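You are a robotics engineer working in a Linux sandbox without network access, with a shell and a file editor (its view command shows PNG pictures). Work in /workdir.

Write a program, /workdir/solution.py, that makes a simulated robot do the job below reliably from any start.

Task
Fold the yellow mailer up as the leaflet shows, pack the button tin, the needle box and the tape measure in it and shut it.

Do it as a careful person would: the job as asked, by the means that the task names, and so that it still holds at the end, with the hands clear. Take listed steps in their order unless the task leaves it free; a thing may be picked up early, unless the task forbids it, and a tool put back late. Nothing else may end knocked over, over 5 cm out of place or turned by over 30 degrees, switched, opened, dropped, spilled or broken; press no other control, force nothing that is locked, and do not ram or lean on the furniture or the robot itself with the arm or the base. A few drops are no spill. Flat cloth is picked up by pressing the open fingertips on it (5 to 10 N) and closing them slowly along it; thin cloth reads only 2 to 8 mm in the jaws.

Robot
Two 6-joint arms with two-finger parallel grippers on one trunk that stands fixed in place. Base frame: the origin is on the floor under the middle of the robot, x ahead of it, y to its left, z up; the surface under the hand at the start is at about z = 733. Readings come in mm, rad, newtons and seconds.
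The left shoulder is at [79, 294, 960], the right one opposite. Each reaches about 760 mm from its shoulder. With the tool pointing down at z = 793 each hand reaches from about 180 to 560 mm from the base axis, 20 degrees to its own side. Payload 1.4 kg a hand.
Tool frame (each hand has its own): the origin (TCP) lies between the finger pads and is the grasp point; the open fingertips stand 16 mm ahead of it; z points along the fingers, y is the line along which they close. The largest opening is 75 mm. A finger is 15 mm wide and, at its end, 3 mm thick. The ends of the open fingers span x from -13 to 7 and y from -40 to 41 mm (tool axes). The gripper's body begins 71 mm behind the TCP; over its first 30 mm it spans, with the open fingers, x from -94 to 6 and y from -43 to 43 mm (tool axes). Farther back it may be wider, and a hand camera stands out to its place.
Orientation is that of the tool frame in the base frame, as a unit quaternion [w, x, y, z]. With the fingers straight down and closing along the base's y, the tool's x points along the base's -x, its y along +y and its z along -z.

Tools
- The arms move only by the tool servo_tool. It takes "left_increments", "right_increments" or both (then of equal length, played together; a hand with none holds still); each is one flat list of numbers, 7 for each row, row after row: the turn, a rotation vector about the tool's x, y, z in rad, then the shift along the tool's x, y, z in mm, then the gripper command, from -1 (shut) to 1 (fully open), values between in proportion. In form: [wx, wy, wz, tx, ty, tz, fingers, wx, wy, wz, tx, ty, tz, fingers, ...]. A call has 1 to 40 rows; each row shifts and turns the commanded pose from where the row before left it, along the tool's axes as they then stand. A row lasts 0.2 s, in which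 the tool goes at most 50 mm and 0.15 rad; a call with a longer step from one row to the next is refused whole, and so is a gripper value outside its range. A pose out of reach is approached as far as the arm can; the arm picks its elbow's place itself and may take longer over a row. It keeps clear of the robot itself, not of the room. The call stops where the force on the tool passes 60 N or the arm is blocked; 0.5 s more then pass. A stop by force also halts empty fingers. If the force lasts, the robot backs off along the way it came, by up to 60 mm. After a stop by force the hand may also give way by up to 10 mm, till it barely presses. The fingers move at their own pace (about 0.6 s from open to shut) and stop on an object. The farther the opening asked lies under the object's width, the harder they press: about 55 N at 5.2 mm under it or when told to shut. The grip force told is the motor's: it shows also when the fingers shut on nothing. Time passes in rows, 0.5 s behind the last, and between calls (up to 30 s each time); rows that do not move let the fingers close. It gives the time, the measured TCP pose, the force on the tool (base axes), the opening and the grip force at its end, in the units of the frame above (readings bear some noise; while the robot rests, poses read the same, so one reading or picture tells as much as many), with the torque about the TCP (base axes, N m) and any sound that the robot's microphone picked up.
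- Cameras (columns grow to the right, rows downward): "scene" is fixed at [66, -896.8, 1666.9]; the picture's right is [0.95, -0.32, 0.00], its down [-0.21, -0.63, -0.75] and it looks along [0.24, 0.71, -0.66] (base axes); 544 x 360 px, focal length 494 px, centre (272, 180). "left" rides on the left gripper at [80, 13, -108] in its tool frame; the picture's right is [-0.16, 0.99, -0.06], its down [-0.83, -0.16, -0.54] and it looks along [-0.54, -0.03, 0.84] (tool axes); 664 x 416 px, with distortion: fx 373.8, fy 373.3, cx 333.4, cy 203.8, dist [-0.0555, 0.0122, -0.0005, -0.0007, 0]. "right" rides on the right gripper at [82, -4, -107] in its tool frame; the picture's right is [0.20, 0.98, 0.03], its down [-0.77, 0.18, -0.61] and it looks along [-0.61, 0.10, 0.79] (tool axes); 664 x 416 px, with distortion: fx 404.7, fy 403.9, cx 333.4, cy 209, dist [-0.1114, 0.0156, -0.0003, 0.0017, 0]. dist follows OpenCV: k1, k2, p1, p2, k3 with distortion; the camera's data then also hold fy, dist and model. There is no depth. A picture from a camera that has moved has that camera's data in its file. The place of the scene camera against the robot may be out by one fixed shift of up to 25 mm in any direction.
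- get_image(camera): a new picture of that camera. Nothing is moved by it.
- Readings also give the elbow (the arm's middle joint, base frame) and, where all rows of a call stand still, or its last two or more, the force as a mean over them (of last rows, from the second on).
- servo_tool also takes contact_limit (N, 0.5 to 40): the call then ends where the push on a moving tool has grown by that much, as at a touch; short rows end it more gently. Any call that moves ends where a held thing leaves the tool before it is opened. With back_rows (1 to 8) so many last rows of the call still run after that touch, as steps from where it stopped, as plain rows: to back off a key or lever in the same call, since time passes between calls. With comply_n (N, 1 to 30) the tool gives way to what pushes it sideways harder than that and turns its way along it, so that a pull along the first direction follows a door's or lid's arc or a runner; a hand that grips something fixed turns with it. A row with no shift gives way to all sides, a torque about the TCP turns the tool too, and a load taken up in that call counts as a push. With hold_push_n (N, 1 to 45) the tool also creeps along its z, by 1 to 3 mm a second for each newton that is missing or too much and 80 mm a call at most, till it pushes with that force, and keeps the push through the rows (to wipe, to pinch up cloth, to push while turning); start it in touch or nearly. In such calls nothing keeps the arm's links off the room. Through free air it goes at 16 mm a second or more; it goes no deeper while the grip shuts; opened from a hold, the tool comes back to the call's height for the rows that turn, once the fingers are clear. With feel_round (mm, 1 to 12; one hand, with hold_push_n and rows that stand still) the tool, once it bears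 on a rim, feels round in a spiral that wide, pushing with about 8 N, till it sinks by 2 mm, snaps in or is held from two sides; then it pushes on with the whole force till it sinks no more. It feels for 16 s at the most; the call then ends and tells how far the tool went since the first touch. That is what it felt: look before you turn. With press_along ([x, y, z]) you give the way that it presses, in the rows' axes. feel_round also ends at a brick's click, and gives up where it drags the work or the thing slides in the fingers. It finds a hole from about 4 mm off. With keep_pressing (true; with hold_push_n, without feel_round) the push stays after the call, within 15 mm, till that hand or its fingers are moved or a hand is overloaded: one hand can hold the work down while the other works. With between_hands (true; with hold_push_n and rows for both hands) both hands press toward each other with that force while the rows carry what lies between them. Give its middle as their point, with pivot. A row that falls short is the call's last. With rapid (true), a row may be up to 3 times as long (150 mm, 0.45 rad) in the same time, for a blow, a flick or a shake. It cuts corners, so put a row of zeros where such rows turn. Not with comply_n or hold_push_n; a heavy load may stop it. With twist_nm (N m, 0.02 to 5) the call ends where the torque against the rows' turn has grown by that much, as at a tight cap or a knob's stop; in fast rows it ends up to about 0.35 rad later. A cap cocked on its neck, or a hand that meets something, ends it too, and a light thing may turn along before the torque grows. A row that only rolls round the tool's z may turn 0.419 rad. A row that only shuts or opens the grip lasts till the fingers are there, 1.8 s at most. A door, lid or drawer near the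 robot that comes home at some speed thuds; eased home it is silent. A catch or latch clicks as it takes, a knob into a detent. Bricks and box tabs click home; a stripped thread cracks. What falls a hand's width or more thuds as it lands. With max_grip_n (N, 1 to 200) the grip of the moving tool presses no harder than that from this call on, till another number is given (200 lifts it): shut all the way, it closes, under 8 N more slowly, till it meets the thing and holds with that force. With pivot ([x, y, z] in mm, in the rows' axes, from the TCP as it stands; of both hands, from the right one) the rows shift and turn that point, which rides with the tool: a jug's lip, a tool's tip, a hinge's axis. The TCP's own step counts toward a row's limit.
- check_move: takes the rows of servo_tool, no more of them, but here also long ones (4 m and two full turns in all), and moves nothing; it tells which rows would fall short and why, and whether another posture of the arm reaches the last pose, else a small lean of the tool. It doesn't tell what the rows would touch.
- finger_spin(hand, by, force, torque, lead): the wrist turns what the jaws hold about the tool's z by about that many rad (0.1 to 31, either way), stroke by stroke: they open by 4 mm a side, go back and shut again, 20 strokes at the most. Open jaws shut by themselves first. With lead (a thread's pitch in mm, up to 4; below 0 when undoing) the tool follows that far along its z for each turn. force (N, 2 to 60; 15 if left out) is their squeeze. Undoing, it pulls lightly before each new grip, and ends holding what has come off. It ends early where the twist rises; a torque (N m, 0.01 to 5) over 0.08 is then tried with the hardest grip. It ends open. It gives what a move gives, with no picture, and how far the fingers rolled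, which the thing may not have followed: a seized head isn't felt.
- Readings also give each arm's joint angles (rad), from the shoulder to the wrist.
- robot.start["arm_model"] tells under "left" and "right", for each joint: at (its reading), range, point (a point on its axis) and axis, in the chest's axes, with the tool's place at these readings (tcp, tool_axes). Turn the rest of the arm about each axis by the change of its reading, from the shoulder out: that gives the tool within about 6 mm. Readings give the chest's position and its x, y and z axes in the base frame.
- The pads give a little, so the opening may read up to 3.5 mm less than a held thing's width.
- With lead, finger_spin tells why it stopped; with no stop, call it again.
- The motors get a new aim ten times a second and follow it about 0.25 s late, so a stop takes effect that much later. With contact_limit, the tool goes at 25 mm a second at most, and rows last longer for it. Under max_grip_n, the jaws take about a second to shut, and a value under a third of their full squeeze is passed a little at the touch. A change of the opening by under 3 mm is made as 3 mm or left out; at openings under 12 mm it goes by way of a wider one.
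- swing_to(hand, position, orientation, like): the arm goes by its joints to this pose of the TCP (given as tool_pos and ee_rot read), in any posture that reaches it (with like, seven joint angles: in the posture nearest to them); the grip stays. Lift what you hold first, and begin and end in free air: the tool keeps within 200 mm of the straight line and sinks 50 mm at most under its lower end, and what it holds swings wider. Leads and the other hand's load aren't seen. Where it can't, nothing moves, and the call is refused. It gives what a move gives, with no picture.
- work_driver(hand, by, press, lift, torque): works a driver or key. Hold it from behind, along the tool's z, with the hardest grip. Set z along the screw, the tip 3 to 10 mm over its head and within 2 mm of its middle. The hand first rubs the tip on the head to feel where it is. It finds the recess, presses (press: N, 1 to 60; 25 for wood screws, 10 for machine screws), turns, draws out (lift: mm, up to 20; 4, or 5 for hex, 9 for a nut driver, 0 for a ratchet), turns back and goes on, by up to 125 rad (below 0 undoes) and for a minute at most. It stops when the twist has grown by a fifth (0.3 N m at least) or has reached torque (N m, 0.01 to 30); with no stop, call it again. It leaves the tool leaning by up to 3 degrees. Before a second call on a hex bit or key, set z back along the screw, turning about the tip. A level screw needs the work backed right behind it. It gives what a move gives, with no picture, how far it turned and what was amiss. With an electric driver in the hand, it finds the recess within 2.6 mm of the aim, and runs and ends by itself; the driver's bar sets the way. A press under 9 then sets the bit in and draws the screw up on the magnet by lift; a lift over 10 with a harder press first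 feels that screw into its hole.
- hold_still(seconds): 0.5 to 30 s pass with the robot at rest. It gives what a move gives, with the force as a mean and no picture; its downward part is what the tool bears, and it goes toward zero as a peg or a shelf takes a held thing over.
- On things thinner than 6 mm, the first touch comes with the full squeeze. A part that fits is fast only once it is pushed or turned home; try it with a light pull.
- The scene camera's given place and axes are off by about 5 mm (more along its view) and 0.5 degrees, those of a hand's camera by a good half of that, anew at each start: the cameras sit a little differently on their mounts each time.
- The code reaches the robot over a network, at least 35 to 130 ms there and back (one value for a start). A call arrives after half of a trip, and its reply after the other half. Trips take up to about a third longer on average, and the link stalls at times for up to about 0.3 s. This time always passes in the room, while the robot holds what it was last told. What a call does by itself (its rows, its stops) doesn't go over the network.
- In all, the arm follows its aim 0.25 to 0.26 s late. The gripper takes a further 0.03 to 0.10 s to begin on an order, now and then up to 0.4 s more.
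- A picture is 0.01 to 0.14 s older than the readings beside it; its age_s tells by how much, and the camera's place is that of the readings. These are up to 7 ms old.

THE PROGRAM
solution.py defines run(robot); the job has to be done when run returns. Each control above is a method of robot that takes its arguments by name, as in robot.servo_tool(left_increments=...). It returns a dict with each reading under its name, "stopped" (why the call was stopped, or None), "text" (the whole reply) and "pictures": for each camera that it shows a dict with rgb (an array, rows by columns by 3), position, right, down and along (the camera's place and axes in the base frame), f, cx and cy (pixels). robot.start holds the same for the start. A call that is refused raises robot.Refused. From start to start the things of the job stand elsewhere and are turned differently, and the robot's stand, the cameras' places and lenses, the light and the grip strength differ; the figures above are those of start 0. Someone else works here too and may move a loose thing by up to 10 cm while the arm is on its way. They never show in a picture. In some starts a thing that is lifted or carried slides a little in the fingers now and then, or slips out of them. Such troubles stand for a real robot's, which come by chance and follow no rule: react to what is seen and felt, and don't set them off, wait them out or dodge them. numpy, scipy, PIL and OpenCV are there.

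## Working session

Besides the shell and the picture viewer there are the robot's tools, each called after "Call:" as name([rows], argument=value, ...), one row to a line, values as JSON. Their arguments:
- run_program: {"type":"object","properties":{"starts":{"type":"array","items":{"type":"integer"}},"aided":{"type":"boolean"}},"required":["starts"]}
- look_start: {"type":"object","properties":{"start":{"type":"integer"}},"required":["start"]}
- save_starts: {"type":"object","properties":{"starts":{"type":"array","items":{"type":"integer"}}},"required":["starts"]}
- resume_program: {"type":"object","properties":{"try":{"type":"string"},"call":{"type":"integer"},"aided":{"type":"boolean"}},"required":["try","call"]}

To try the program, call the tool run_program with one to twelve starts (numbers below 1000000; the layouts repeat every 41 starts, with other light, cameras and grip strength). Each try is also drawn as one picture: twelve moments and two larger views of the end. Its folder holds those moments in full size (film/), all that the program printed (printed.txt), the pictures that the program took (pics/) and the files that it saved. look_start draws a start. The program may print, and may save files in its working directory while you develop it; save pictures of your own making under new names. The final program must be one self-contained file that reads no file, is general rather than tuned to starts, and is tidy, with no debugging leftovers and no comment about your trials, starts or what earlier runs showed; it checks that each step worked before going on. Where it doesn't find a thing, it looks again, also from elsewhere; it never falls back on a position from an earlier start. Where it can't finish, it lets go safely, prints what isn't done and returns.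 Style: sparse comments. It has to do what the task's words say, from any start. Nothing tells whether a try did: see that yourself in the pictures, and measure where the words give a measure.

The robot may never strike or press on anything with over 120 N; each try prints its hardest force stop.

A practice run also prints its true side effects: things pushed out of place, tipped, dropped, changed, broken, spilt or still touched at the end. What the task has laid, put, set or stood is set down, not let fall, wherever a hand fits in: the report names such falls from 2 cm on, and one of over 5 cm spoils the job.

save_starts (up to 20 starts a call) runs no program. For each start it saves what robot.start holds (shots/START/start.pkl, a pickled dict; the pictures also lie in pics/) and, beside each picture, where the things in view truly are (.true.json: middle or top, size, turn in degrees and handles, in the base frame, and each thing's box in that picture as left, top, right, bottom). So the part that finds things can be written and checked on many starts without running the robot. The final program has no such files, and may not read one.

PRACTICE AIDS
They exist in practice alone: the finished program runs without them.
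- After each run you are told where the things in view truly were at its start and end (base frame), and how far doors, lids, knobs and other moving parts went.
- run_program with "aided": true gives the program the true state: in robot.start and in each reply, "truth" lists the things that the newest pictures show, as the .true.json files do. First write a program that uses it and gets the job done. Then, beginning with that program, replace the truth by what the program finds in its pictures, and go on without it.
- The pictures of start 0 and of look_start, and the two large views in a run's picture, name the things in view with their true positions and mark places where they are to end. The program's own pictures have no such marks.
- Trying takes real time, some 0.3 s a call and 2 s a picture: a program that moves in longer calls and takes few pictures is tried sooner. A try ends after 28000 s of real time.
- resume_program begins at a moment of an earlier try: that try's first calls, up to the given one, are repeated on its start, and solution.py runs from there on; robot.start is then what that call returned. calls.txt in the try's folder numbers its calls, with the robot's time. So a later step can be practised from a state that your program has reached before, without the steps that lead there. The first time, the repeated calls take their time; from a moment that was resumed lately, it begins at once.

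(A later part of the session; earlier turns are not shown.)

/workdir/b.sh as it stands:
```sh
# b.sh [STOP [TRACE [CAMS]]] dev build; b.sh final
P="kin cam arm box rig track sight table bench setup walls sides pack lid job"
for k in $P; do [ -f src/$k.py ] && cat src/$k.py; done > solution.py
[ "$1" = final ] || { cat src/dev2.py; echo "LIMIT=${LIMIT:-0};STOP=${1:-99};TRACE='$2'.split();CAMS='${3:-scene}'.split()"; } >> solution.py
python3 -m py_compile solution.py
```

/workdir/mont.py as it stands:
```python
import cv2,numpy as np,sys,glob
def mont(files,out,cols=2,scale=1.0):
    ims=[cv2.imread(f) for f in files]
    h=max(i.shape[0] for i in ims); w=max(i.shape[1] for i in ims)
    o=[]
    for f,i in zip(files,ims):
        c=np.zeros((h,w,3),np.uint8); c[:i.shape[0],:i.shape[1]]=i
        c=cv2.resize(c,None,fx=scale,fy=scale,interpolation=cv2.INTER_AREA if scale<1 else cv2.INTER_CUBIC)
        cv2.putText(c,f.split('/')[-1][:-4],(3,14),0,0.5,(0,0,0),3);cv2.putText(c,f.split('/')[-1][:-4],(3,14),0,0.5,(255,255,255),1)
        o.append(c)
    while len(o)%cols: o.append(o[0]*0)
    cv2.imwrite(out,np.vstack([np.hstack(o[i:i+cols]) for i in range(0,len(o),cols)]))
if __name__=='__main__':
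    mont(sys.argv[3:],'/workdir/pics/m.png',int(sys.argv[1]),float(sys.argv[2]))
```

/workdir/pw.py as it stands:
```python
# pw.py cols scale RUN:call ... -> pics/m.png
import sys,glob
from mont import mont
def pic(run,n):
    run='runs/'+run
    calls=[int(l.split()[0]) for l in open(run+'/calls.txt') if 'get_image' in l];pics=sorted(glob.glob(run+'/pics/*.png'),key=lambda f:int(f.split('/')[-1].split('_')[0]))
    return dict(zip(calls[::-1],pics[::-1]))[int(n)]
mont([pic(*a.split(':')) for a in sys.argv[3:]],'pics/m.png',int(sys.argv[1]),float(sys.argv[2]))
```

```bash
cd /workdir; ls runs/162_start103/pics/*.png | sed 's/.*\///' | sort -n | head -60 | tr '\n' ' '; echo;  ls runs/162_start103/pics/*.png | sed 's/.*\///' | sort -n | tail -44 | tr '\n' ' '; LIMIT=1250 sh b.sh 99 seat_side; cat src/table.py
```

```text
000_left.png 000_right.png 000_scene.png 003_right.png 004_left.png 008_right.png 009_left.png 013_right.png 014_left.png 018_right.png 019_left.png 022_right.png 023_left.png 027_right.png 028_left.png 031_right.png 032_left.png 036_right.png 037_left.png 040_right.png 041_left.png 045_right.png 046_left.png 050_right.png 051_left.png 054_right.png 056_left.png 061_left.png 066_left.png 092_left.png 098_left.png 103_left.png 160_left.png 165_left.png 220_left.png 224_left.png 276_left.png 281_left.png 331_right.png 332_left.png 335_right.png 336_left.png 340_right.png 341_left.png 344_right.png 345_left.png 348_right.png 349_left.png 352_right.png 353_left.png 360_left.png 374_right.png 375_left.png 388_right.png 389_left.png 401_right.png 402_left.png 405_right.png 406_left.png 410_right.png 
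627_right.png 628_left.png 633_right.png 641_right.png 648_right.png 649_left.png 654_left.png 662_left.png 669_right.png 670_left.png 673_right.png 674_left.png 679_right.png 689_right.png 696_right.png 697_left.png 704_right.png 707_right.png 748_right.png 750_right.png 760_right.png 768_right.png 769_left.png 775_left.png 785_left.png 814_left.png 816_left.png 827_left.png 835_right.png 836_left.png 840_left.png 844_left.png 866_right.png 867_left.png 870_right.png 873_right.png 874_left.png 879_left.png 893_right.png 894_left.png 900_left.png 914_right.png 915_left.png 920_left.png 

THINGS = {'needle box': (40, 17, 20), 'button tin': (26, 26, 23.5), 'tape measure': (25, 25, 19.5)}
Tones = namedtuple('Tones', 'bare red white green')


class Thing:
    def __init__(self, name, p, yaw=0.0):
        self.name, self.p, self.yaw, self.scale = name, p, yaw, 1.0
        self.half, self.height = vec(*THINGS[name][:2], 0), THINGS[name][2]
        self.round = self.half[0] == self.half[1]

    def outline(self, margin=0.0):
        corners = [rz(a)[0] for a in range(0, 360, 20)] if self.round else [(1, 1, 0), (-1, 1, 0), (-1, -1, 0), (1, -1, 0)]
        return (np.array(corners) * (self.scale * self.half + margin)) @ rz(self.yaw).T + self.p

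    def distance(self, points):
        flat = abs((points - self.p) @ rz(self.yaw))[..., :2]
        return np.linalg.norm(flat, axis=-1) - self.half[0] if self.round else (flat - self.half[:2]).max(-1)


def tones(view, z):
    """Sorts the pixels by how their colour differs from the table's."""
    uv, seen = view.project(GRID[80:155:2, ::2] + z * UP)
    col, row = uv[seen].astype(int).T
    level = np.log(cv2.GaussianBlur(view.smooth, (0, 0), 1) + 12)
    table = level[row, col][(view.free[row, col] > 0) & (view.card[row, col] == 0)]
    table = np.median(table if len(table) > 30 else level[view.votes.repeat(2, 0).repeat(2, 1) < 0], 0)
    r, g, b = cv2.split(level - table)
    warm, light = r - g, (r + g + b) / 3
    # White stands out less from a table that looks light or grey.
    lighter = np.clip(0.35 * (np.log(255) - table.mean()), 0.08, 0.2)
    paler = np.clip(0.02 + 0.5 * (table[2] - table[0]), 0.11, 0.17)
    white = (light > lighter) & (g - b < 0.42) & (warm < 0.5) & (r - b > paler - 0.02)
    red = (warm > 0.5 + 0.4 * np.maximum(g - b, 0)) & (level[..., 0] - level[..., 1] > 0.4)
    bare = (r - b < paler) & (abs(g - b) < 0.17) & (abs(light + 0.15) < 0.65)
    return Tones(bare, red, white, (g - b > 0.22) & (warm < 0.08))


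def blur(layer, kernel):
    return cv2.filter2D(layer, -1, (kernel / kernel.sum()).astype('f4'), borderType=cv2.BORDER_CONSTANT)


def stamp(thing, margin):
    corners = np.round(((thing.outline(margin) - thing.p)[:, 1::-1] / 4 + 16) * 16).astype('i4')
    return cv2.fillPoly(np.zeros((33, 33)), [corners], 1, shift=4)


def plan_view(views, layers, z):
    """Lays layers of several pictures out on the grid; near pictures count most."""
    weights = [from_above(v, v.free, z) * (300 / np.linalg.norm(GRID + z * UP - v.p, axis=2)) ** 6 for v in views]
    return [sum(from_above(v, layer, z) * w for v, layer, w in zip(views, same, weights)) / (sum(weights) + 1e-4)
            for same in zip(*layers)]


def find_things(views, z, where=True):
    """For each thing, how well the likeliest of the given cells fits it, and the thing there."""
    bare, red, white, green, card, seen = plan_view(views, [(*tones(v, z), v.card, v.free) for v in views], z + 20)
    on_table = blur(bare + card - 0.55 * seen, np.ones((33, 33))) > 0
    near = where & on_table & (np.hypot(GRID[..., 0] - 60, abs(GRID[..., 1]) - 300) < 740)
    found = {}
    for name in THINGS:
        for yaw in range(0, 180, 12 if name == 'needle box' else 180):
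            thing = Thing(name, np.zeros(3), yaw)
            body, ring = stamp(thing, -3), stamp(thing, 16) - stamp(thing, 7)
            if name == 'button tin':
                score = np.minimum(blur(red + white, body), 2 * blur(red, body)) - 1.5 * blur(red, ring)
            elif name == 'tape measure':
                score = (np.minimum(blur(red + white - 2 * green, body), 1.4 * blur(white, body)) - 1.5 * blur(white, ring)
                         + np.minimum(blur(red, stamp(thing, -15)) - 0.25, 0))
            else:
                score = (1.2 * blur(white + green - 2 * red, body) - blur(white + green / 2, ring)
                         + 5 * (np.minimum(blur(green, stamp(thing, 3)), 0.08) + np.minimum(blur(white, body), 0.1) - 0.18))
            cell = np.unravel_index(np.where(near, score, -9).argmax(), score.shape)
            if name not in found or score[cell] > found[name][0]:
                found[name] = score[cell], Thing(name, GRID[cell] + z * UP, yaw)
    return found


def fit_thing(views, masks, thing):
    """Lays the thing's outline on what the masks mark; gives it, and the share of it that is marked."""
    def shaped(d):
        other = copy.copy(thing)
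        other.p, other.yaw = thing.p + (*d[:2], 0), thing.yaw + 2 * d[2]
        other.scale = np.clip(1 + d[3] / 60, 0.88, 1.12)
        return other

    def marks(d):
        foot, out = shaped(d).outline(), []
        for view, mask in zip(views, masks):
            uv, seen = view.project(np.r_[foot, foot + thing.height * UP])
            if seen.any():
                hull = cv2.convexHull(np.round(uv * 16).astype('i4'))
                inside = cv2.fillPoly(np.zeros(mask.shape, 'u1'), [hull], 1, shift=4) > 0
                out.append(mask[inside & (view.free > 0)])
        return np.concatenate(out + [[0]])

    best = climb(lambda d: (marks(d) - 0.6).sum(), np.zeros(4), (5, 2, 0.7))
    return shaped(best), marks(best).mean()


class Table:
    """The front edge of the table, and how far each place lies from what stands on it besides the job's things."""

    def __init__(self, views, blank, things):
        bare, seen = plan_view(views, [(tones(v, blank['z']).bare, v.free) for v in views], blank['z'])
        own = cv2.dilate(footprint(blank), np.ones((7, 7)))
        for thing in things:
            own |= np.linalg.norm((GRID - thing.p)[..., :2], axis=2) < thing.half[0] + 25
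        votes = np.where(own, 0.02, 2 * bare - seen - 0.05)[:110, 75:275]
        x, y = GRID[:110, 75:275, 0], GRID[:110, 75:275, 1]
        self.front, self.skew = max(((a, b) for a in range(120, 400, 4) for b in np.arange(-0.3, 0.3, 0.015)),
                                    key=lambda line: votes[x > line[0] + line[1] * y].sum())
        taken = (bare < 0.4 * seen) & (own == 0) & (self.depth(GRID) > 60)
        taken = cv2.morphologyEx(taken.astype('u1'), cv2.MORPH_OPEN, np.ones((5, 5)))
        self.distance = 4 * cv2.distanceTransform(1 - taken, cv2.DIST_L2, 5)

    def depth(self, p):
        return p[..., 0] - self.front - self.skew * p[..., 1]

    def room(self, points):
        cells = np.clip(np.round((points - GRID[0, 0])[..., :2] / 4).astype(int), 0, np.array(GRID.shape[:2]) - 1)
        return self.distance[cells[..., 0], cells[..., 1]].min()
```

Call:
run_program(starts=[101,115,111], aided=true)

```text
start 101: the program ran to its end; ended at 987 s after 642 calls; force stops 0; side effects: none; picture: runs/163_start101/film.png
truly, at the start (base frame, mm): yellow mailer middle [435.0, -45.0, 732.0], turned -179.0 degrees; button tin middle [308.0, 271.0, 743.0], turned 62.0 degrees; yellow mailer inside top [435.0, -49.0, 734.0], turned -179.0 degrees; needle box middle [463.0, 244.0, 741.0], turned -2.0 degrees; tape measure middle [334.0, -390.0, 740.0], turned -166.0 degrees; yellow mailer right front ear middle [312.0, 38.0, 732.0], turned to -0.0 degrees (shut 90.0, open 0.0); yellow mailer front wall middle [433.0, 41.0, 732.0], turned to 0.0 degrees (shut 90.0, open 0.0); yellow mailer right inner wall middle [248.0, -49.0, 732.0], turned to 0.0 degrees (shut 90.0, open 0.0); yellow mailer right wall top middle [278.0,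 -48.0, 732.0], turned to 0.0 degrees (shut 90.0, open 0.0); yellow mailer right outer wall middle [309.0, -48.0, 732.0], turned to -0.0 degrees (shut 90.0, open 0.0); yellow mailer right back ear middle [316.0, -133.0, 732.0], turned to 0.0 degrees (shut 90.0, open 0.0); yellow mailer left front ear middle [554.0, 43.0, 732.0], turned to -0.0 degrees (shut 90.0, open 0.0); yellow mailer right lid wing middle [331.0, -220.0, 732.0], turned to 0.0 degrees (shut 90.0, open 0.0); yellow mailer back wall middle [437.0, -132.0, 732.0], turned to -0.0 degrees (shut 90.0, open 0.0); yellow mailer left outer wall middle [561.0, -42.0, 732.0], turned to -0.0 degrees (shut 90.0, open 0.0); yellow mailer lid middle [438.0, -216.0, 732.0], turned to -0.0 degrees (shut 90.0, open 0.0)
truly, at the end (base frame, mm): yellow mailer middle [422.0, -42.0, 776.0], turned -62.0 degrees; button tin middle [378.0, 397.0, 743.0], turned 132.0 degrees; yellow mailer inside top [425.0, -41.0, 774.0], turned -62.0 degrees; needle box middle [373.0, 497.0, 741.0], turned 31.0 degrees; tape measure middle [334.0, -390.0, 740.0], turned -166.0 degrees; yellow mailer left inner wall middle [334.0, 123.0, 777.0], turned to 0.0 degrees (shut 90.0, open 0.0); yellow mailer left wall top middle [348.0, 96.0, 777.0], turned to 0.2 degrees (shut 90.0, open 0.0); yellow mailer left front ear middle [375.0, 40.0, 822.0], turned to 89.9 degrees (shut 90.0, open 0.0); yellow mailer left outer wall middle [363.0, 69.0, 777.0], turned to 0.4 degrees (shut 90.0, open 0.0); yellow mailer right front ear middle [464.0, -128.0, 821.0], turned to 89.3 degrees (shut 90.0, open 0.0); yellow mailer front wall middle [403.0, -53.0, 840.0], turned to 85.1 degrees (shut 90.0, open 0.0); yellow mailer left back ear middle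 [432.0, 79.0, 758.0], turned to 74.0 degrees (shut 90.0, open 0.0); yellow mailer right outer wall middle [491.0, -138.0, 790.0], turned to 48.0 degrees (shut 90.0, open 0.0); yellow mailer right wall top middle [515.0, -146.0, 806.0], turned to 48.1 degrees (shut 90.0, open 0.0); yellow mailer right inner wall middle [513.0, -119.0, 816.0], turned to 56.7 degrees (shut 90.0, open 0.0); yellow mailer left lid wing middle [507.0, 125.0, 733.0], turned to 0.0 degrees (shut 90.0, open 0.0)
truly, parts that move: yellow mailer right front ear turns from 90 (shut) to 0 (open) degrees: -0 at the start, -21.7 to 159.3 on the way, 89.3 at the end; yellow mailer front wall turns from 90 (shut) to 0 (open) degrees: 0 at the start, 0 to 144 on the way, 85.1 at the end; yellow mailer right inner wall turns from 90 (shut) to 0 (open) degrees: 0 at the start, 0 to 109.4 on the way, 56.7 at the end; yellow mailer right wall top turns from 90 (shut) to 0 (open) degrees: 0 at the start, 0 to 98.8 on the way, 48.1 at the end; yellow mailer right outer wall turns from 90 (shut) to 0 (open) degrees: -0 at the start, -0 to 90.6 on the way, 48 at the end; yellow mailer right back ear turns from 90 (shut) to 0 (open) degrees: 0 at the start, 0 to 152.6 on the way, 87.5 at the end; yellow mailer left front ear turns from 90 (shut) to 0 (open) degrees: -0 at the start, -21.7 to 152.8 on the way, 89.9 at the end; yellow mailer right lid wing turns from 90 (shut) to 0 (open) degrees: 0 at the start, 0 to 0.1 on the way, 0.1 at the end

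start 115: the program ran to its end; ended at 1528 s after 967 calls; force stops 1, the hardest at 60 N; side effects: none; picture: runs/163_start115/film.png
truly, at the start (base frame, mm): yellow mailer middle [445.0, 46.0, 734.0], turned 112.0 degrees; button tin middle [295.0, 260.0, 744.0], turned -126.0 degrees; yellow mailer inside top [442.0, 45.0, 736.0], turned 112.0 degrees; needle box middle [654.0, 234.0, 742.0], turned 177.0 degrees; tape measure middle [501.0, -258.0, 742.0], turned -91.0 degrees; yellow mailer left lid wing middle [324.0, -117.0, 734.0], turned to 0.0 degrees (shut 90.0, open 0.0); yellow mailer right back ear middle [321.0, 127.0, 734.0], turned to 0.0 degrees (shut 90.0, open 0.0); yellow mailer lid middle [286.0, -17.0, 734.0], turned to -0.0 degrees (shut 90.0, open 0.0); yellow mailer right lid wing middle [245.0, 82.0, 734.0], turned to 0.0 degrees (shut 90.0, open 0.0); yellow mailer left back ear middle [411.0, -97.0, 734.0], turned to 0.0 degrees (shut 90.0, open 0.0); yellow mailer right wall top middle [387.0, 192.0, 734.0], turned to 0.0 degrees (shut 90.0, open 0.0); yellow mailer right outer wall middle [399.0, 163.0, 734.0], turned to -0.0 degrees (shut 90.0, open 0.0); yellow mailer back wall middle [365.0, 14.0, 734.0], turned to -0.0 degrees (shut 90.0, open 0.0); yellow mailer right inner wall middle [376.0, 220.0, 734.0], turned to 0.0 degrees (shut 90.0, open 0.0); yellow mailer tuck flap middle [211.0, -47.0, 734.0], turned to -0.0 degrees (shut 90.0, open 0.0); yellow mailer left outer wall middle [492.0, -71.0, 734.0], turned to -0.0 degrees (shut 90.0, open 0.0)
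truly, at the end (base frame, mm): yellow mailer middle [406.0, -7.0, 734.0], turned -86.0 degrees; yellow mailer left wall top middle [400.0, 88.0, 789.0], turned to 93.5 degrees (shut 90.0, open 0.0); yellow mailer right wall top middle [412.0, -102.0, 789.0], turned to 91.0 degrees (shut 90.0, open 0.0); yellow mailer left outer wall middle [400.0, 91.0, 762.0], turned to 89.5 degrees (shut 90.0, open 0.0); yellow mailer left lid wing middle [401.0, 80.0, 767.0], turned to 88.9 degrees (shut 90.0, open 0.0); yellow mailer left inner wall middle [400.0, 84.0, 762.0], turned to 85.7 degrees (shut 90.0, open 0.0); yellow mailer right outer wall middle [413.0, -105.0, 762.0], turned to 89.5 degrees (shut 90.0, open 0.0); yellow mailer right lid wing middle [412.0, -94.0, 767.0], turned to 88.9 degrees (shut 90.0, open 0.0); yellow mailer right inner wall middle [412.0, -98.0, 762.0], turned to 88.2 degrees (shut 90.0, open 0.0); yellow mailer lid middle [407.0, -7.0, 787.0], turned to 91.4 degrees (shut 90.0, open 0.0); yellow mailer front wall middle [347.0, -11.0, 762.0], turned to 89.3 degrees (shut 90.0, open 0.0); yellow mailer tuck flap middle [350.0, -11.0, 761.0], turned to 88.1 degrees (shut 90.0, open 0.0); yellow mailer back wall middle [465.0, -3.0, 762.0], turned to 90.9 degrees (shut 90.0, open 0.0)
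truly, parts that move: yellow mailer left lid wing turns from 90 (shut) to 0 (open) degrees: 0 at the start, -0.8 to 150.5 on the way, 88.9 at the end; yellow mailer right back ear turns from 90 (shut) to 0 (open) degrees: 0 at the start, 0 to 151.8 on the way, 89.5 at the end; yellow mailer lid turns from 90 (shut) to 0 (open) degrees: -0 at the start, -1.6 to 91.4 on the way, 91.4 at the end; yellow mailer right lid wing turns from 90 (shut) to 0 (open) degrees: 0 at the start, 0 to 148.8 on the way, 88.9 at the end; yellow mailer left back ear turns from 90 (shut) to 0 (open) degrees: 0 at the start, 0 to 153.4 on the way, 89.5 at the end; yellow mailer right wall top turns from 90 (shut) to 0 (open) degrees: 0 at the start, 0 to 99.3 on the way, 91 at the end; yellow mailer right outer wall turns from 90 (shut) to 0 (open) degrees: -0 at the start, -0 to 90.5 on the way, 89.5 at the end; yellow mailer back wall turns from 90 (shut) to 0 (open) degrees: -0 at the start, -0 to 91.4 on the way, 90.9 at the end

start 111: the program ran to its end; ended at 1388 s after 922 calls; force stops 0; side effects: none; picture: runs/163_start111/film.png
truly, at the start (base frame, mm): yellow mailer middle [432.0, 101.0, 732.0], turned -110.0 degrees; button tin middle [416.0, 367.0, 742.0], turned 147.0 degrees; yellow mailer inside top [436.0, 100.0, 733.0], turned -110.0 degrees; needle box middle [629.0, 323.0, 740.0], turned -43.0 degrees; tape measure middle [568.0, -173.0, 740.0], turned 109.0 degrees; yellow mailer right front ear middle [312.0, 16.0, 732.0], turned to -0.0 degrees (shut 90.0, open 0.0); yellow mailer right inner wall middle [369.0, -75.0, 732.0], turned to 0.0 degrees (shut 90.0, open 0.0); yellow mailer right wall top middle [380.0, -47.0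, 732.0], turned to 0.0 degrees (shut 90.0, open 0.0); yellow mailer right outer wall middle [390.0, -18.0, 732.0], turned to -0.0 degrees (shut 90.0, open 0.0); yellow mailer left front ear middle [393.0, 243.0, 732.0], turned to -0.0 degrees (shut 90.0, open 0.0); yellow mailer front wall middle [351.0, 130.0, 732.0], turned to 0.0 degrees (shut 90.0, open 0.0); yellow mailer right back ear middle [472.0, -42.0, 732.0], turned to 0.0 degrees (shut 90.0, open 0.0); yellow mailer left outer wall middle [475.0, 220.0, 732.0], turned to -0.0 degrees (shut 90.0, open 0.0); yellow mailer left wall top middle [485.0, 249.0, 732.0], turned to 0.0 degrees (shut 90.0, open 0.0); yellow mailer left inner wall middle [496.0, 277.0, 732.0], turned to 0.0 degrees (shut 90.0, open 0.0); yellow mailer back wall middle [514.0, 72.0, 732.0], turned to -0.0 degrees (shut 90.0, open 0.0)
truly, at the end (base frame, mm): yellow mailer middle [392.0, 8.0, 732.0], turned -87.0 degrees; yellow mailer right wall top middle [397.0, -87.0, 787.0], turned to 92.5 degrees (shut 90.0, open 0.0); yellow mailer left wall top middle [386.0, 103.0, 787.0], turned to 92.9 degrees (shut 90.0, open 0.0); yellow mailer right outer wall middle [397.0, -91.0, 760.0], turned to 89.5 degrees (shut 90.0, open 0.0); yellow mailer right lid wing middle [396.0, -79.0, 765.0], turned to 89.6 degrees (shut 90.0, open 0.0); yellow mailer right inner wall middle [396.0, -84.0, 760.0], turned to 86.7 degrees (shut 90.0, open 0.0); yellow mailer left outer wall middle [386.0, 106.0, 760.0], turned to 89.5 degrees (shut 90.0, open 0.0); yellow mailer left lid wing middle [387.0, 95.0, 765.0], turned to 88.9 degrees (shut 90.0, open 0.0); yellow mailer left inner wall middle [387.0, 99.0, 760.0], turned to 86.3 degrees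 (shut 90.0, open 0.0); yellow mailer lid middle [392.0, 8.0, 785.0], turned to 91.1 degrees (shut 90.0, open 0.0); yellow mailer front wall middle [332.0, 5.0, 759.0], turned to 89.2 degrees (shut 90.0, open 0.0); yellow mailer tuck flap middle [335.0, 5.0, 758.0], turned to 88.4 degrees (shut 90.0, open 0.0); yellow mailer back wall middle [450.0, 11.0, 760.0], turned to 91.2 degrees (shut 90.0, open 0.0)
truly, parts that move: yellow mailer right front ear turns from 90 (shut) to 0 (open) degrees: -0 at the start, -27.6 to 157.8 on the way, 89.5 at the end; yellow mailer right inner wall turns from 90 (shut) to 0 (open) degrees: 0 at the start, 0 to 98.6 on the way, 86.7 at the end; yellow mailer right wall top turns from 90 (shut) to 0 (open) degrees: 0 at the start, 0 to 99.1 on the way, 92.5 at the end; yellow mailer right outer wall turns from 90 (shut) to 0 (open) degrees: -0 at the start, -0 to 90.6 on the way, 89.5 at the end; yellow mailer left front ear turns from 90 (shut) to 0 (open) degrees: -0 at the start, -27.6 to 156.6 on the way, 89.5 at the end; yellow mailer front wall turns from 90 (shut) to 0 (open) degrees: 0 at the start, 0 to 146.1 on the way, 89.2 at the end; yellow mailer right back ear turns from 90 (shut) to 0 (open) degrees: 0 at the start, 0 to 152.8 on the way, 89.5 at the end; yellow mailer left outer wall turns from 90 (shut) to 0 (open) degrees: -0 at the start, -0 to 90.5 on the way, 89.5 at the end
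```

```bash
cd /workdir; sed -n '/CK 9 /,$p' runs/163_start101/log.txt | cut -c1-220 | head -70; echo ======; grep -n -B3 -A3 'force on the tool\|>>' runs/163_start115/log.txt | cut -c1-250 | head -40; sed -n '/CK 16 /,$p' runs/163_start115/log.txt | cut -c1-220; echo =====; sed -n '/CK 6 /,/CK 7 /p' runs/163_start111/log.txt | cut -c1-250; sed -n '/CK 16 /,$p' runs/163_start111/log.txt | cut -c1-220
```

```text
CK 9 sweep_front_ear -1 call 454
 459  718s look_round 929 0.90: b=~41 RbE=89~89 LbE=89~89 box(398,-1,-89) err(1,0,0)
 463  723s look_round 935 0.90: f=85~85 b=~41 RfE=94~95 box(397,0,-88) err(1,0,0)
 468  733s fold_side 352 0.83: f=90 Ro=0~-1 Rt=0~0 Ri=0~-0 box(393,1,-88) err(0,2,0) l e(-3,1,-1) P(0,0,-16) g2
 478  758s fold_side 348 0.85: b=34 Ro=51~55 Rt=42~30 Ri=2~14 box(393,4,-87) err(0,-2,0) l e(-11,2,-2) P(0,0,-16) g2
 485  769s prop_back 902 0.88: f=85 b=~34 box(394,7,-87) err(1,1,0)
 492  780s prop_back 409 0.85: b=90~91 box(398,7,-85) err(1,2,0) tilt1 l e(0,9,10) P(0,0,-16) g2
 495  783s prop_back 406 0.84: b=87~88 box(398,7,-85) err(1,2,0) l e(0,10,10) P(0,0,-16) g2
 498  785s fold_side 422 0.87: Ro=~52 Rt=42~34 Ri=2~10 box(398,7,-86) err(1,2,0) l e(0,10,10) P(0,0,-16) g2
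      bear 0.0
  ! 515 ['stopped in row 4 (right hand): the held thing left the tool; the commanded pose is now the measured one']
  ! 532 ['heard: click, click']
      resync right (0,-1,0) (0,0,0)
 542  849s fold_side 404 0.88: f=88 Ro=~89 Rt=80~90 Ri=~90 RfE=90 box(402,14,-85) err(3,5,0) tilt1 l e(-3,12,9) P(0,0,-16) g2
 544  852s fold_side 406 0.88: f=88~88 box(402,14,-85) err(2,5,0) tilt1 l e(-3,12,9) P(0,0,-16) g2
 546  854s   seat_side+7: Ro=90 Ri=100 r[89.6 79.5 99.6]tab90.7 T(391,20,733,-84) err(2,5,0) l e(-2,12,9) P(0,0,-16) g2
 552  862s   seat_side+10: Rt=94 Ri=86 r[90.0 94.4 86.1]tab92.0 T(391,20,732,-84) err(2,5,0) r e(0,-3,-4) P(0,0,-26) g0 F(0,1,23) l e(-2,12,9) P(0,0,-16) g2
 554  864s   seat_side+12: Rt=89 Ri=90 Lo=5 LbE=94 r[89.5 88.8 90.4]tab90.7 T(387,13,744,-87) err(6,12,3) tilt6 r e(2,-8,-12) P(0,0,0) g0 l e(6,11,9) P(0,0,-16) g2
 558  868s fold_side 219 0.45: f=85 b=82 Ro=~45 Rt=~37 Ri=65~78 Lo=8 LbE=68 box(424,-43,-64) err(4,9,4) tilt7 l e(38,-16,10) P(0,0,-16) g2
  >> trouble: the mailer has swung round
      resync left (0,0,0) (0,0,0)
 575  893s look_round FAILED: f=85~88 b=~88 Ro=48 Rt=48 Ri=57 Lo=0 LbE=74 box(424,-43,-64) err(-7,10,-1) tilt48
  >> trouble: the left hand cannot reach [ 385.  230. 1029.]
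 609  940s look_round FAILED: f=85~88 b=~88 box(424,-43,-64) err(-7,10,-1) tilt48
  >> trouble: the left hand cannot reach [ 385.  230. 1029.]
FAILED
 642  986s end: box(424,-43,-64) err(-7,10,-1) tilt48
real 1042s
======
92-  ! 611 ['stopped in row 2 (left hand): the held thing left the tool; the commanded pose is now the measured one']
93-  ! 615 ['stopped in row 2 (left hand): the held thing left the tool; the commanded pose is now the measured one']
94-  ! 628 ['heard: click, click']
95:  ! 629 ['stopped in row 2 (left hand): the force on the tool passed its limit at 60 N (the readings are from after the stop); the commanded pose is now the measured one']
96:  >> trouble: a move was cut short: stopped in row 2 (left hand): the force on the tool passed its limit at 60 N (the readings are from after the stop); the commanded pose is now the measured one
97-      resync right (1,0,0) (0,0,0)
98-      resync left (-2,0,-1) (-1,1,0)
99- 649 1030s look_round 671 0.69: f=~89 b=~90 Lo=90 Lt=82 Li=97 LfE=90 box(413,2,-87) err(2,1,-1)
CK 16 fold_wing -1 call 851
 859 1370s look_round 1806 0.81: lid=-0~-1 tuck=-0~-2 box(416,3,-87) err(2,0,0)
 888 1420s look_round 1836 0.83: lid=-1~-2 tuck=58~58 box(411,2,-87) err(2,0,0)
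 890 1425s crease_tuck: box(411,2,-87) err(2,0,0)
CK 17 crease_tuck 1 call 890
 898 1430s look_round 1825 0.82: lid=-1~-2 tuck=58~59 box(411,2,-87) err(2,0,0)
 945 1482s tuck_in 214 0.87: b=91 lid=77~77 tuck=100~105 box(405,0,-85) err(0,-1,0) r e(3,4,-2) P(0,0,-3) g66
 958 1507s look_round 1781 0.83: lid=91~91 tuck=88~85 RW=89 LW=89 box(406,-1,-85) err(2,-2,-1)
 962 1516s lid_is_down 478 0.69: lid=91~92 tuck=88~72 box(405,-3,-85) err(1,-3,0)
 967 1527s shut: box(405,-3,-85) err(1,-3,0)
CK 18 shut 1 call 967
real 1702s
=====
CK 6 start_front -1 call 304
 308  454s look_round 727 0.87: f=20~20 box(431,-3,-90) err(-1,0,0)
      bear 12.0
 330  497s look_round 746 0.75: f=86~86 b=~41 RfE=-12 LfE=-12 box(433,-3,-90) err(1,1,0)
 332  501s raise_front: box(433,-3,-90) err(1,1,0)
CK 7 raise_front 1 call 332
CK 16 fold_wing -1 call 758
 766 1178s look_round 1701 0.79: lid=~-2 tuck=1~-1 box(401,7,-87) err(1,-1,0)
 795 1227s look_round 1785 0.80: lid=~-2 tuck=58~54 box(396,8,-87) err(1,0,-1)
 797 1232s crease_tuck: box(396,8,-87) err(1,0,-1)
CK 17 crease_tuck 1 call 797
 805 1237s look_round 1768 0.81: lid=~-2 tuck=58~57 box(396,7,-87) err(1,-1,-1)
 850 1288s tuck_in 195 0.83: b=91 lid=74~75 tuck=60~62 box(398,8,-86) err(-1,-2,-1) r e(0,7,1) P(0,0,-3) g66
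 861 1303s look_round 1669 0.83: lid=43~42 tuck=60~61 box(395,7,-86) err(2,0,0)
 900 1347s tuck_in 195 0.79: lid=75~76 tuck=101~105 box(390,8,-87) err(0,-3,0) r e(3,6,-1) P(0,0,-3) g66
 913 1371s look_round 1832 0.82: lid=91~87 tuck=88~87 LW=89 box(390,10,-86) err(1,-1,0)
 917 1380s lid_is_down 486 0.82: lid=91~92 tuck=88~72 box(389,14,-87) err(-1,4,0)
 922 1387s shut: box(389,14,-87) err(-1,4,0)
CK 18 shut 1 call 922
real 1559s
```

```bash
cd /workdir; cat src/sides.py
```

```text
ROLL = ' outer', ' top', ' inner'


def rolled(wall, curl, r):
    """A point on the outside of the right inner wall, and that wall's axes."""
    R, t = fold({'right outer': wall, 'right top': 0.8 * curl, 'right inner': 0.2 * curl})['right inner']
    return R @ vec(160.1 + r, -3, -1.5) + t, R


def astride(tilt):
    """Tool axes with the pads along the right wall, pointing in by this tilt and leaning away from the lid."""
    return ry(tilt) @ stance(-90, 90, 27)


class Sides(Walls):
    """Rolls the side walls over the ears and locks their tabs in the slots."""

    def braced(self, s, force):
        return self.aim(s).moved(push=self.way(s, -force, 0, -16))

    def prop_back(self, s):
        """Holds the mailer down by a back ear, with the back wall just short of upright to keep the lid clear."""
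        self.park(s)
        self.look(HAND, {'back': (20, 95)})
        pinch, hinge, goal = self.take_ear(s, 25, 27, max(self.box['back'] - 41, -9)), (0, 59, 1.5), 88
        self.go({s: [self.swung(pinch, hinge, rx(a), (0, 0, -min(2 + a / 3, 9)))
                     for a in np.linspace(0, goal - self.box['back'], 8)]}, 50)
        self.box['back'] = goal
        for _ in range(7):
            # Leaning any farther would put the hand's camera on the table.
            room = 55 - np.degrees(np.arccos(-self.aim(s).R[2, 2]))
            self.go({s: self.swung(self.aim(s), hinge, rx(min(goal - self.box['back'], room)), (0, 0, -16))}, rest=2)
            self.look([-s], {'back': (80, 92.5)})
            if abs(self.box['back'] - goal) < 0.8:
                break

    def clamp_side(self, s):
        def pinch(z, gap, force=0):
            return self.pose(s, (95, 0.45 * (25 - z), z), (-90, 90, 26), gap, push=(0, 0, -force))

        self.go({s: [pinch(85, 36), pinch(25, 36)]})
        if not 5 < self.grip(s) < 14:
            raise Trouble('the side wall is not in the fingers')
        self.go({s: pinch(25, 0, 16)})

    def raise_side(self, s, by_front):
        """Lifts the wall by its edge on the lower finger, and starts its curl."""
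        def under(wall, curl, force=0.0):
            edge, R = rolled(wall, curl, 51.6)
            p = edge - ry(-max(45, wall + curl)) @ vec(16, 3, 0)
            return self.pose(s, p, astride(45), 44, (1, 0, 0), force * R[:, 2])

        wall, holding = self.box[HAND[s] + ' outer'], self.aim(-s)
        start = under(max(10, wall - 8), 0)
        if wall < 20:
            # Tipping the whole blank a little lifts the flat wall's edge over the fingertip.
            tipped = self.swung(holding, (-98 * s, 0, 0), ry(-5 * s), (0, 0, -10))
            self.go({-s: tipped.moved(3 * UP) if by_front else tipped})
        self.go({s: [start.moved(self.way(s, 30, 0, 70)), start.moved(self.way(s, 30, 0, 0)), start]})
        self.go({s: under(max(14, wall), 8, 0.5), -s: holding}, 50)
        self.go({s: [under(a, 18 + a / 11, 1 + a / 110) for a in np.linspace(max(25, wall), 90, 5)]}, 70)
        self.go({s: [under(90, 50, 3), under(90, 80, 3.6)], -s: self.braced(-s, 2)}, 50)
        self.rig.wait(5)
        self.go({s: [under(90, 50, 1), under(75, 32), under(55, 26), under(55, 26).moved(self.way(s, 45, 0, 35))],
                 -s: holding}, 70)
        self.box.update({HAND[s] + part: a for part, a in zip(ROLL, (52, 42, 3))})

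    def roll_side(self, s):
        """The upper finger rolls the inner wall over while the lower one keeps the outer wall upright."""
        def upper(wall, curl, force=0.0):
            return self.pose(s, rolled(wall, curl, 13)[0] + 2 * UP, astride(52), 38, (-1, 0, 0), (-force, 0, 0))

        def lower(z, tilt, gap):
            return self.pose(s, (100, -3, z), astride(tilt), gap, (1, 0, 0), (-tilt / 20, 0, 0))

        wall, top, inner = (self.box[HAND[s] + part] for part in ROLL)
        curl = np.clip(top + inner, 50, 80)
        start = upper(wall - 12, curl)
        self.go({s: [start.moved(self.way(s, 35, 0, 75)), start.moved(self.way(s, 35, 0, 15)), start]})
        self.go({s: [upper(a, curl, a / 36) for a in np.linspace(wall, 90, 4)],
                 -s: [self.braced(-s, force) for force in (0, 1, 2)]}, 50)
        way = [upper(90, a, 2.5) for a in np.arange(curl + 15, 80, 15)] + [lower(*step) for step in (
            (31, 52, 36), (28, 49, 35), (25, 42, 35), (22, 33, 35), (19, 22, 34), (16, 11, 32), (12, 0, 30))]
        self.rig.bear(HAND[s], [(pose, -UP) for pose in way], 4, 12, 40)
        down = self.at(s).p[2] < way[-1].p[2] + 10
        self.go({s: self.at(s).moved(gap=30), -s: self.braced(-s, 0)}, 40)
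        if not down:
            self.grip(s, 50)
            self.go({s: upper(60, 30).moved(gap=50)}, 60)
        return down

    def lock_side(self, s):
        """Closes the doubled wall in small steps, so that its tabs come to rest over their slots and drop in."""
        def pinch(gap, tilt=0):
            return self.pose(s, (95 + 0.4 * tilt, -3, 11), astride(-tilt), gap, push=(0, 0, -0.8 * tilt))

        clicks = self.rig.clicks
        self.go({s: pinch(30)}, 40, rest=1)
        for gap in np.arange(12.5, 8, -0.7):
            self.grip(s, gap + 4)
            self.grip(s, gap)
            if self.rig.clicks > clicks:
                break
        else:
            # Jaws that open while they are twisted against the wall lever the tabs down.
            self.go({s: pinch(0)}, rest=10)
            self.go({s: pinch(0, 10)}, rest=3)
            self.go({s: pinch(12.6, 10)}, rest=15, max_grip_n=4.5)
            self.grip(s, 26)
            self.go({s: pinch(26)})
        self.let_go(s, 35)

    def seat_side(self, s):
        """Presses on the wall's top; fingertips that slide off it try again nearer to its other edge."""
        def top(z, force=0):
            return self.pose(s, (x, -4, z), astride(0), push=(0, 0, -force))

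        x = 93.5
        for _ in range(4):
            self.go({s: [top(75), top(63)]})
            self.rig.settle(HAND[s])
            with suppress(Trouble):
                self.go({s: [top(59, force) for force in np.repeat((6, 16, 26), (3, 3, 7))]})
            slip = self.at(s).p - top(59).p
            self.go({s: [top(59), top(90)]})
            if slip[2] > -8:
                return
            x -= 3 * np.sign(slip @ self.way(s, 1, 0, 0))

    def fold_side(self, s):
        creases, front = {HAND[s] + part: (0, 90) for part in ROLL}, {'front': (70, 100)}
        ear = HAND[s] + ' front ear'
        if all(self.box[hand + ' outer'] < 25 for hand in HANDS):
            self.ready_back(35)
        self.centre_tray({'back': (20, 95), **front, **({ear: (40, 120)} if self.box[HAND[s] + ' outer'] < 25 else {})})
        if self.box[ear] < 81:
            self.sweep_front_ear(s)
            self.centre_tray({'back': (20, 95), **front})
        by_front = self.box[HAND[-s] + ' outer'] < 80
        if by_front:
            self.clamp_front(-s, 16)
        else:
            self.clamp_side(-s)
        presses, home = 0, False
        for n in range(12):
            self.look([s], creases)
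            wall, *curl = (self.box[name] for name in creases)
            if abs(self.box['yaw'] + 90) > 13:
                raise Trouble('the mailer has swung round')
            if wall > 72 and sum(curl) > 135:
                self.box.update(dict.fromkeys([*creases, HAND[s] + ' back ear', HAND[s] + ' front ear'], 90))
                if home or presses == 5:
                    self.box['back'], self.rig.clicks = 90, 0
                    return self.let_go(-s, 36)
                # The tabs click a little before they are right home. Silent ones stand beside their slots.
                home = self.rig.clicks >= 2
                self.look([s], front)
                if home or presses % 2 == 0:
                    self.seat_side(s)
                else:
                    self.go({s: self.pose(s, (93, -3, 85), astride(0), 34)})
                    self.lock_side(s)
                presses += 1
            elif wall < 25 and n > 1:
                break
            elif wall < 25 or sum(curl) < 12:
                self.raise_side(s, by_front)
            elif by_front:
                self.let_go(-s)
                self.prop_back(-s)
                by_front = False
            elif self.roll_side(s):
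                self.lock_side(s)
                presses = 0
            self.park(s)
        raise Trouble('the %s side wall does not lock' % HAND[s])
```

```bash
cd /workdir; for r in $(ls -d runs/1[2-6][0-9]_start* | sort -V); do f=$r/log.txt; [ -f $f ] || continue; n=$(grep -c ' tuck_in ' $f); [ $n -gt 0 ] || continue; if [ $n -gt 1 ]; then echo "$r"; grep ' tuck_in ' $f | cut -c12-140; else echo -n "."; fi; done; echo; grep -l 'L[0-9]* T[0-9]* r(' runs/*/log.txt | sort -V | tail -8; grep get_image runs/163_start101/calls.txt | awk '$1>538{printf "%s ", $1}'; python3 pw.py 3 0.9 163_start101:544 163_start101:546 163_start101:552 163_start101:554 163_start101:558 163_start101:575
```

```text
....runs/127_start66
tuck_in 205 0.88: b=91 lid=76~77 tuck=60~61 box(409,-5,-86) err(0,-2,-1) r e(-1,6,0) P(0,0,-3) g66
tuck_in 228 0.93: lid=78~79 tuck=99~105 box(399,-8,-86) err(0,0,0) r e(3,3,-4) P(0,0,-3) g66
runs/127_start76
tuck_in 202 0.92: b=91 lid=75~75 tuck=60~60 box(403,-5,-90) err(1,-7,0) r e(-2,3,1) P(0,0,-3) g66
tuck_in 197 0.89: lid=75~76 tuck=101~105 box(392,-2,-91) err(-1,-3,0) r e(2,5,0) P(0,0,-3) g66
....runs/136_start83
tuck_in 212 0.85: b=91 lid=74~75 tuck=61~62 box(396,1,-91) err(0,1,0) r e(1,4,3) P(0,0,-3) g66
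tuck_in 192 0.85: lid=76~78 tuck=100~93 box(384,-4,-90) err(0,-4,0) r e(6,3,-2) P(0,0,-3) g66
runs/136_start87
tuck_in 228 0.89: lid=76~76 tuck=59~60 LW=88 box(409,-5,-87) err(1,-5,0) r e(-1,5,1) P(0,0,-3) g66
tuck_in 241 0.88: lid=75~75 tuck=101~95 box(404,-9,-87) err(1,-4,0) r e(0,9,-1) P(0,0,-3) g66
.runs/136_start93
tuck_in 226 0.91: lid=77~78 tuck=59~59 box(407,11,-85) err(0,-2,1) r e(0,3,0) P(0,0,-3) g66
tuck_in 215 0.90: lid=76~77 tuck=100~91 box(400,9,-84) err(0,-2,1) r e(3,6,-2) P(0,0,-3) g66
runs/136_start97
tuck_in 168 0.84: lid=75~77 tuck=60~60 box(396,-3,-90) err(0,-4,0) r e(-2,3,1) P(0,0,-3) g67
tuck_in 206 0.93: lid=76~78 tuck=100~98 box(384,-4,-91) err(0,0,0) r e(3,2,-2) P(0,0,-3) g66
.runs/136_start106
tuck_in 191 0.93: b=91 lid=75~75 tuck=59~60 LW=88 box(408,-4,-88) err(0,-3,0) r e(0,5,1) P(0,0,-3) g66
tuck_in 187 0.91: lid=77~78 tuck=100~103 box(396,-5,-86) err(0,-2,-1) r e(5,4,-2) P(0,0,-3) g66
.runs/140_start54
tuck_in 212 0.82: lid=74~72 tuck=61~63 RW=88 LW=88 box(401,6,-88) err(1,-3,-1) r e(-1,6,1) P(0,0,-3) g66
tuck_in 233 0.88: lid=76~76 tuck=100~105 box(390,0,-86) err(-1,-3,0) r e(5,4,-2) P(0,0,-3) g66
..........runs/144_start46
tuck_in 217 0.89: b=91 lid=76~75 tuck=59~61 box(415,0,-87) err(1,-4,0) r e(-2,6,0) P(0,0,-3) g67
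tuck_in 217 0.84: lid=77~76 tuck=100~105 box(408,-1,-87) err(2,-4,0) r e(4,6,-3) P(0,0,-3) g66
runs/144_start55
tuck_in 207 0.88: b=91 lid=75~76 tuck=61~62 box(413,0,-87) err(-2,-3,0) r e(-2,7,2) P(0,0,-3) g66
tuck_in 205 0.85: lid=76~78 tuck=100~109 box(405,-2,-86) err(-1,-1,-1) r e(3,6,-1) P(0,0,-3) g67
...runs/144_start86
tuck_in 193 0.87: b=91 lid=75~75 tuck=59~60 box(407,0,-85) err(0,-2,0) r e(-1,7,2) P(0,0,-3) g66
tuck_in 191 0.86: lid=74~76 tuck=101~94 box(404,0,-87) err(0,-2,1) r e(3,7,1) P(0,0,-3) g66
....runs/153_start49
tuck_in 192 0.83: b=91 lid=73~74 tuck=61~62 box(411,4,-86) err(0,-3,0) r e(-3,7,3) P(0,0,-3) g66
tuck_in 213 0.88: lid=75~76 tuck=100~105 box(406,3,-85) err(0,-3,0) r e(3,7,-1) P(0,0,-3) g66
....runs/153_start85
tuck_in 189 0.90: b=91 lid=75~75 tuck=60~61 box(405,-1,-90) err(1,-3,-1) r e(-2,6,1) P(0,0,-3) g66
tuck_in 192 0.87: lid=75~75 tuck=101~103 box(399,-1,-87) err(1,-3,0) r e(2,7,-1) P(0,0,-3) g66
............runs/163_start111
tuck_in 195 0.83: b=91 lid=74~75 tuck=60~62 box(398,8,-86) err(-1,-2,-1) r e(0,7,1) P(0,0,-3) g66
tuck_in 195 0.79: lid=75~76 tuck=101~105 box(390,8,-87) err(0,-3,0) r e(3,6,-1) P(0,0,-3) g66
.
runs/088_start7/log.txt
runs/089_start7/log.txt
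runs/090_start7/log.txt
runs/091_start7/log.txt
runs/092_start7/log.txt
runs/093_start7/log.txt
runs/106_start2/log.txt
runs/110_start2/log.txt
542 544 546 552 554 558 574 575 578 579 582 583 586 587 590 591 594 595 608 609 612 613 616 617 620 621 624 625 628 629 640 641 642 
```

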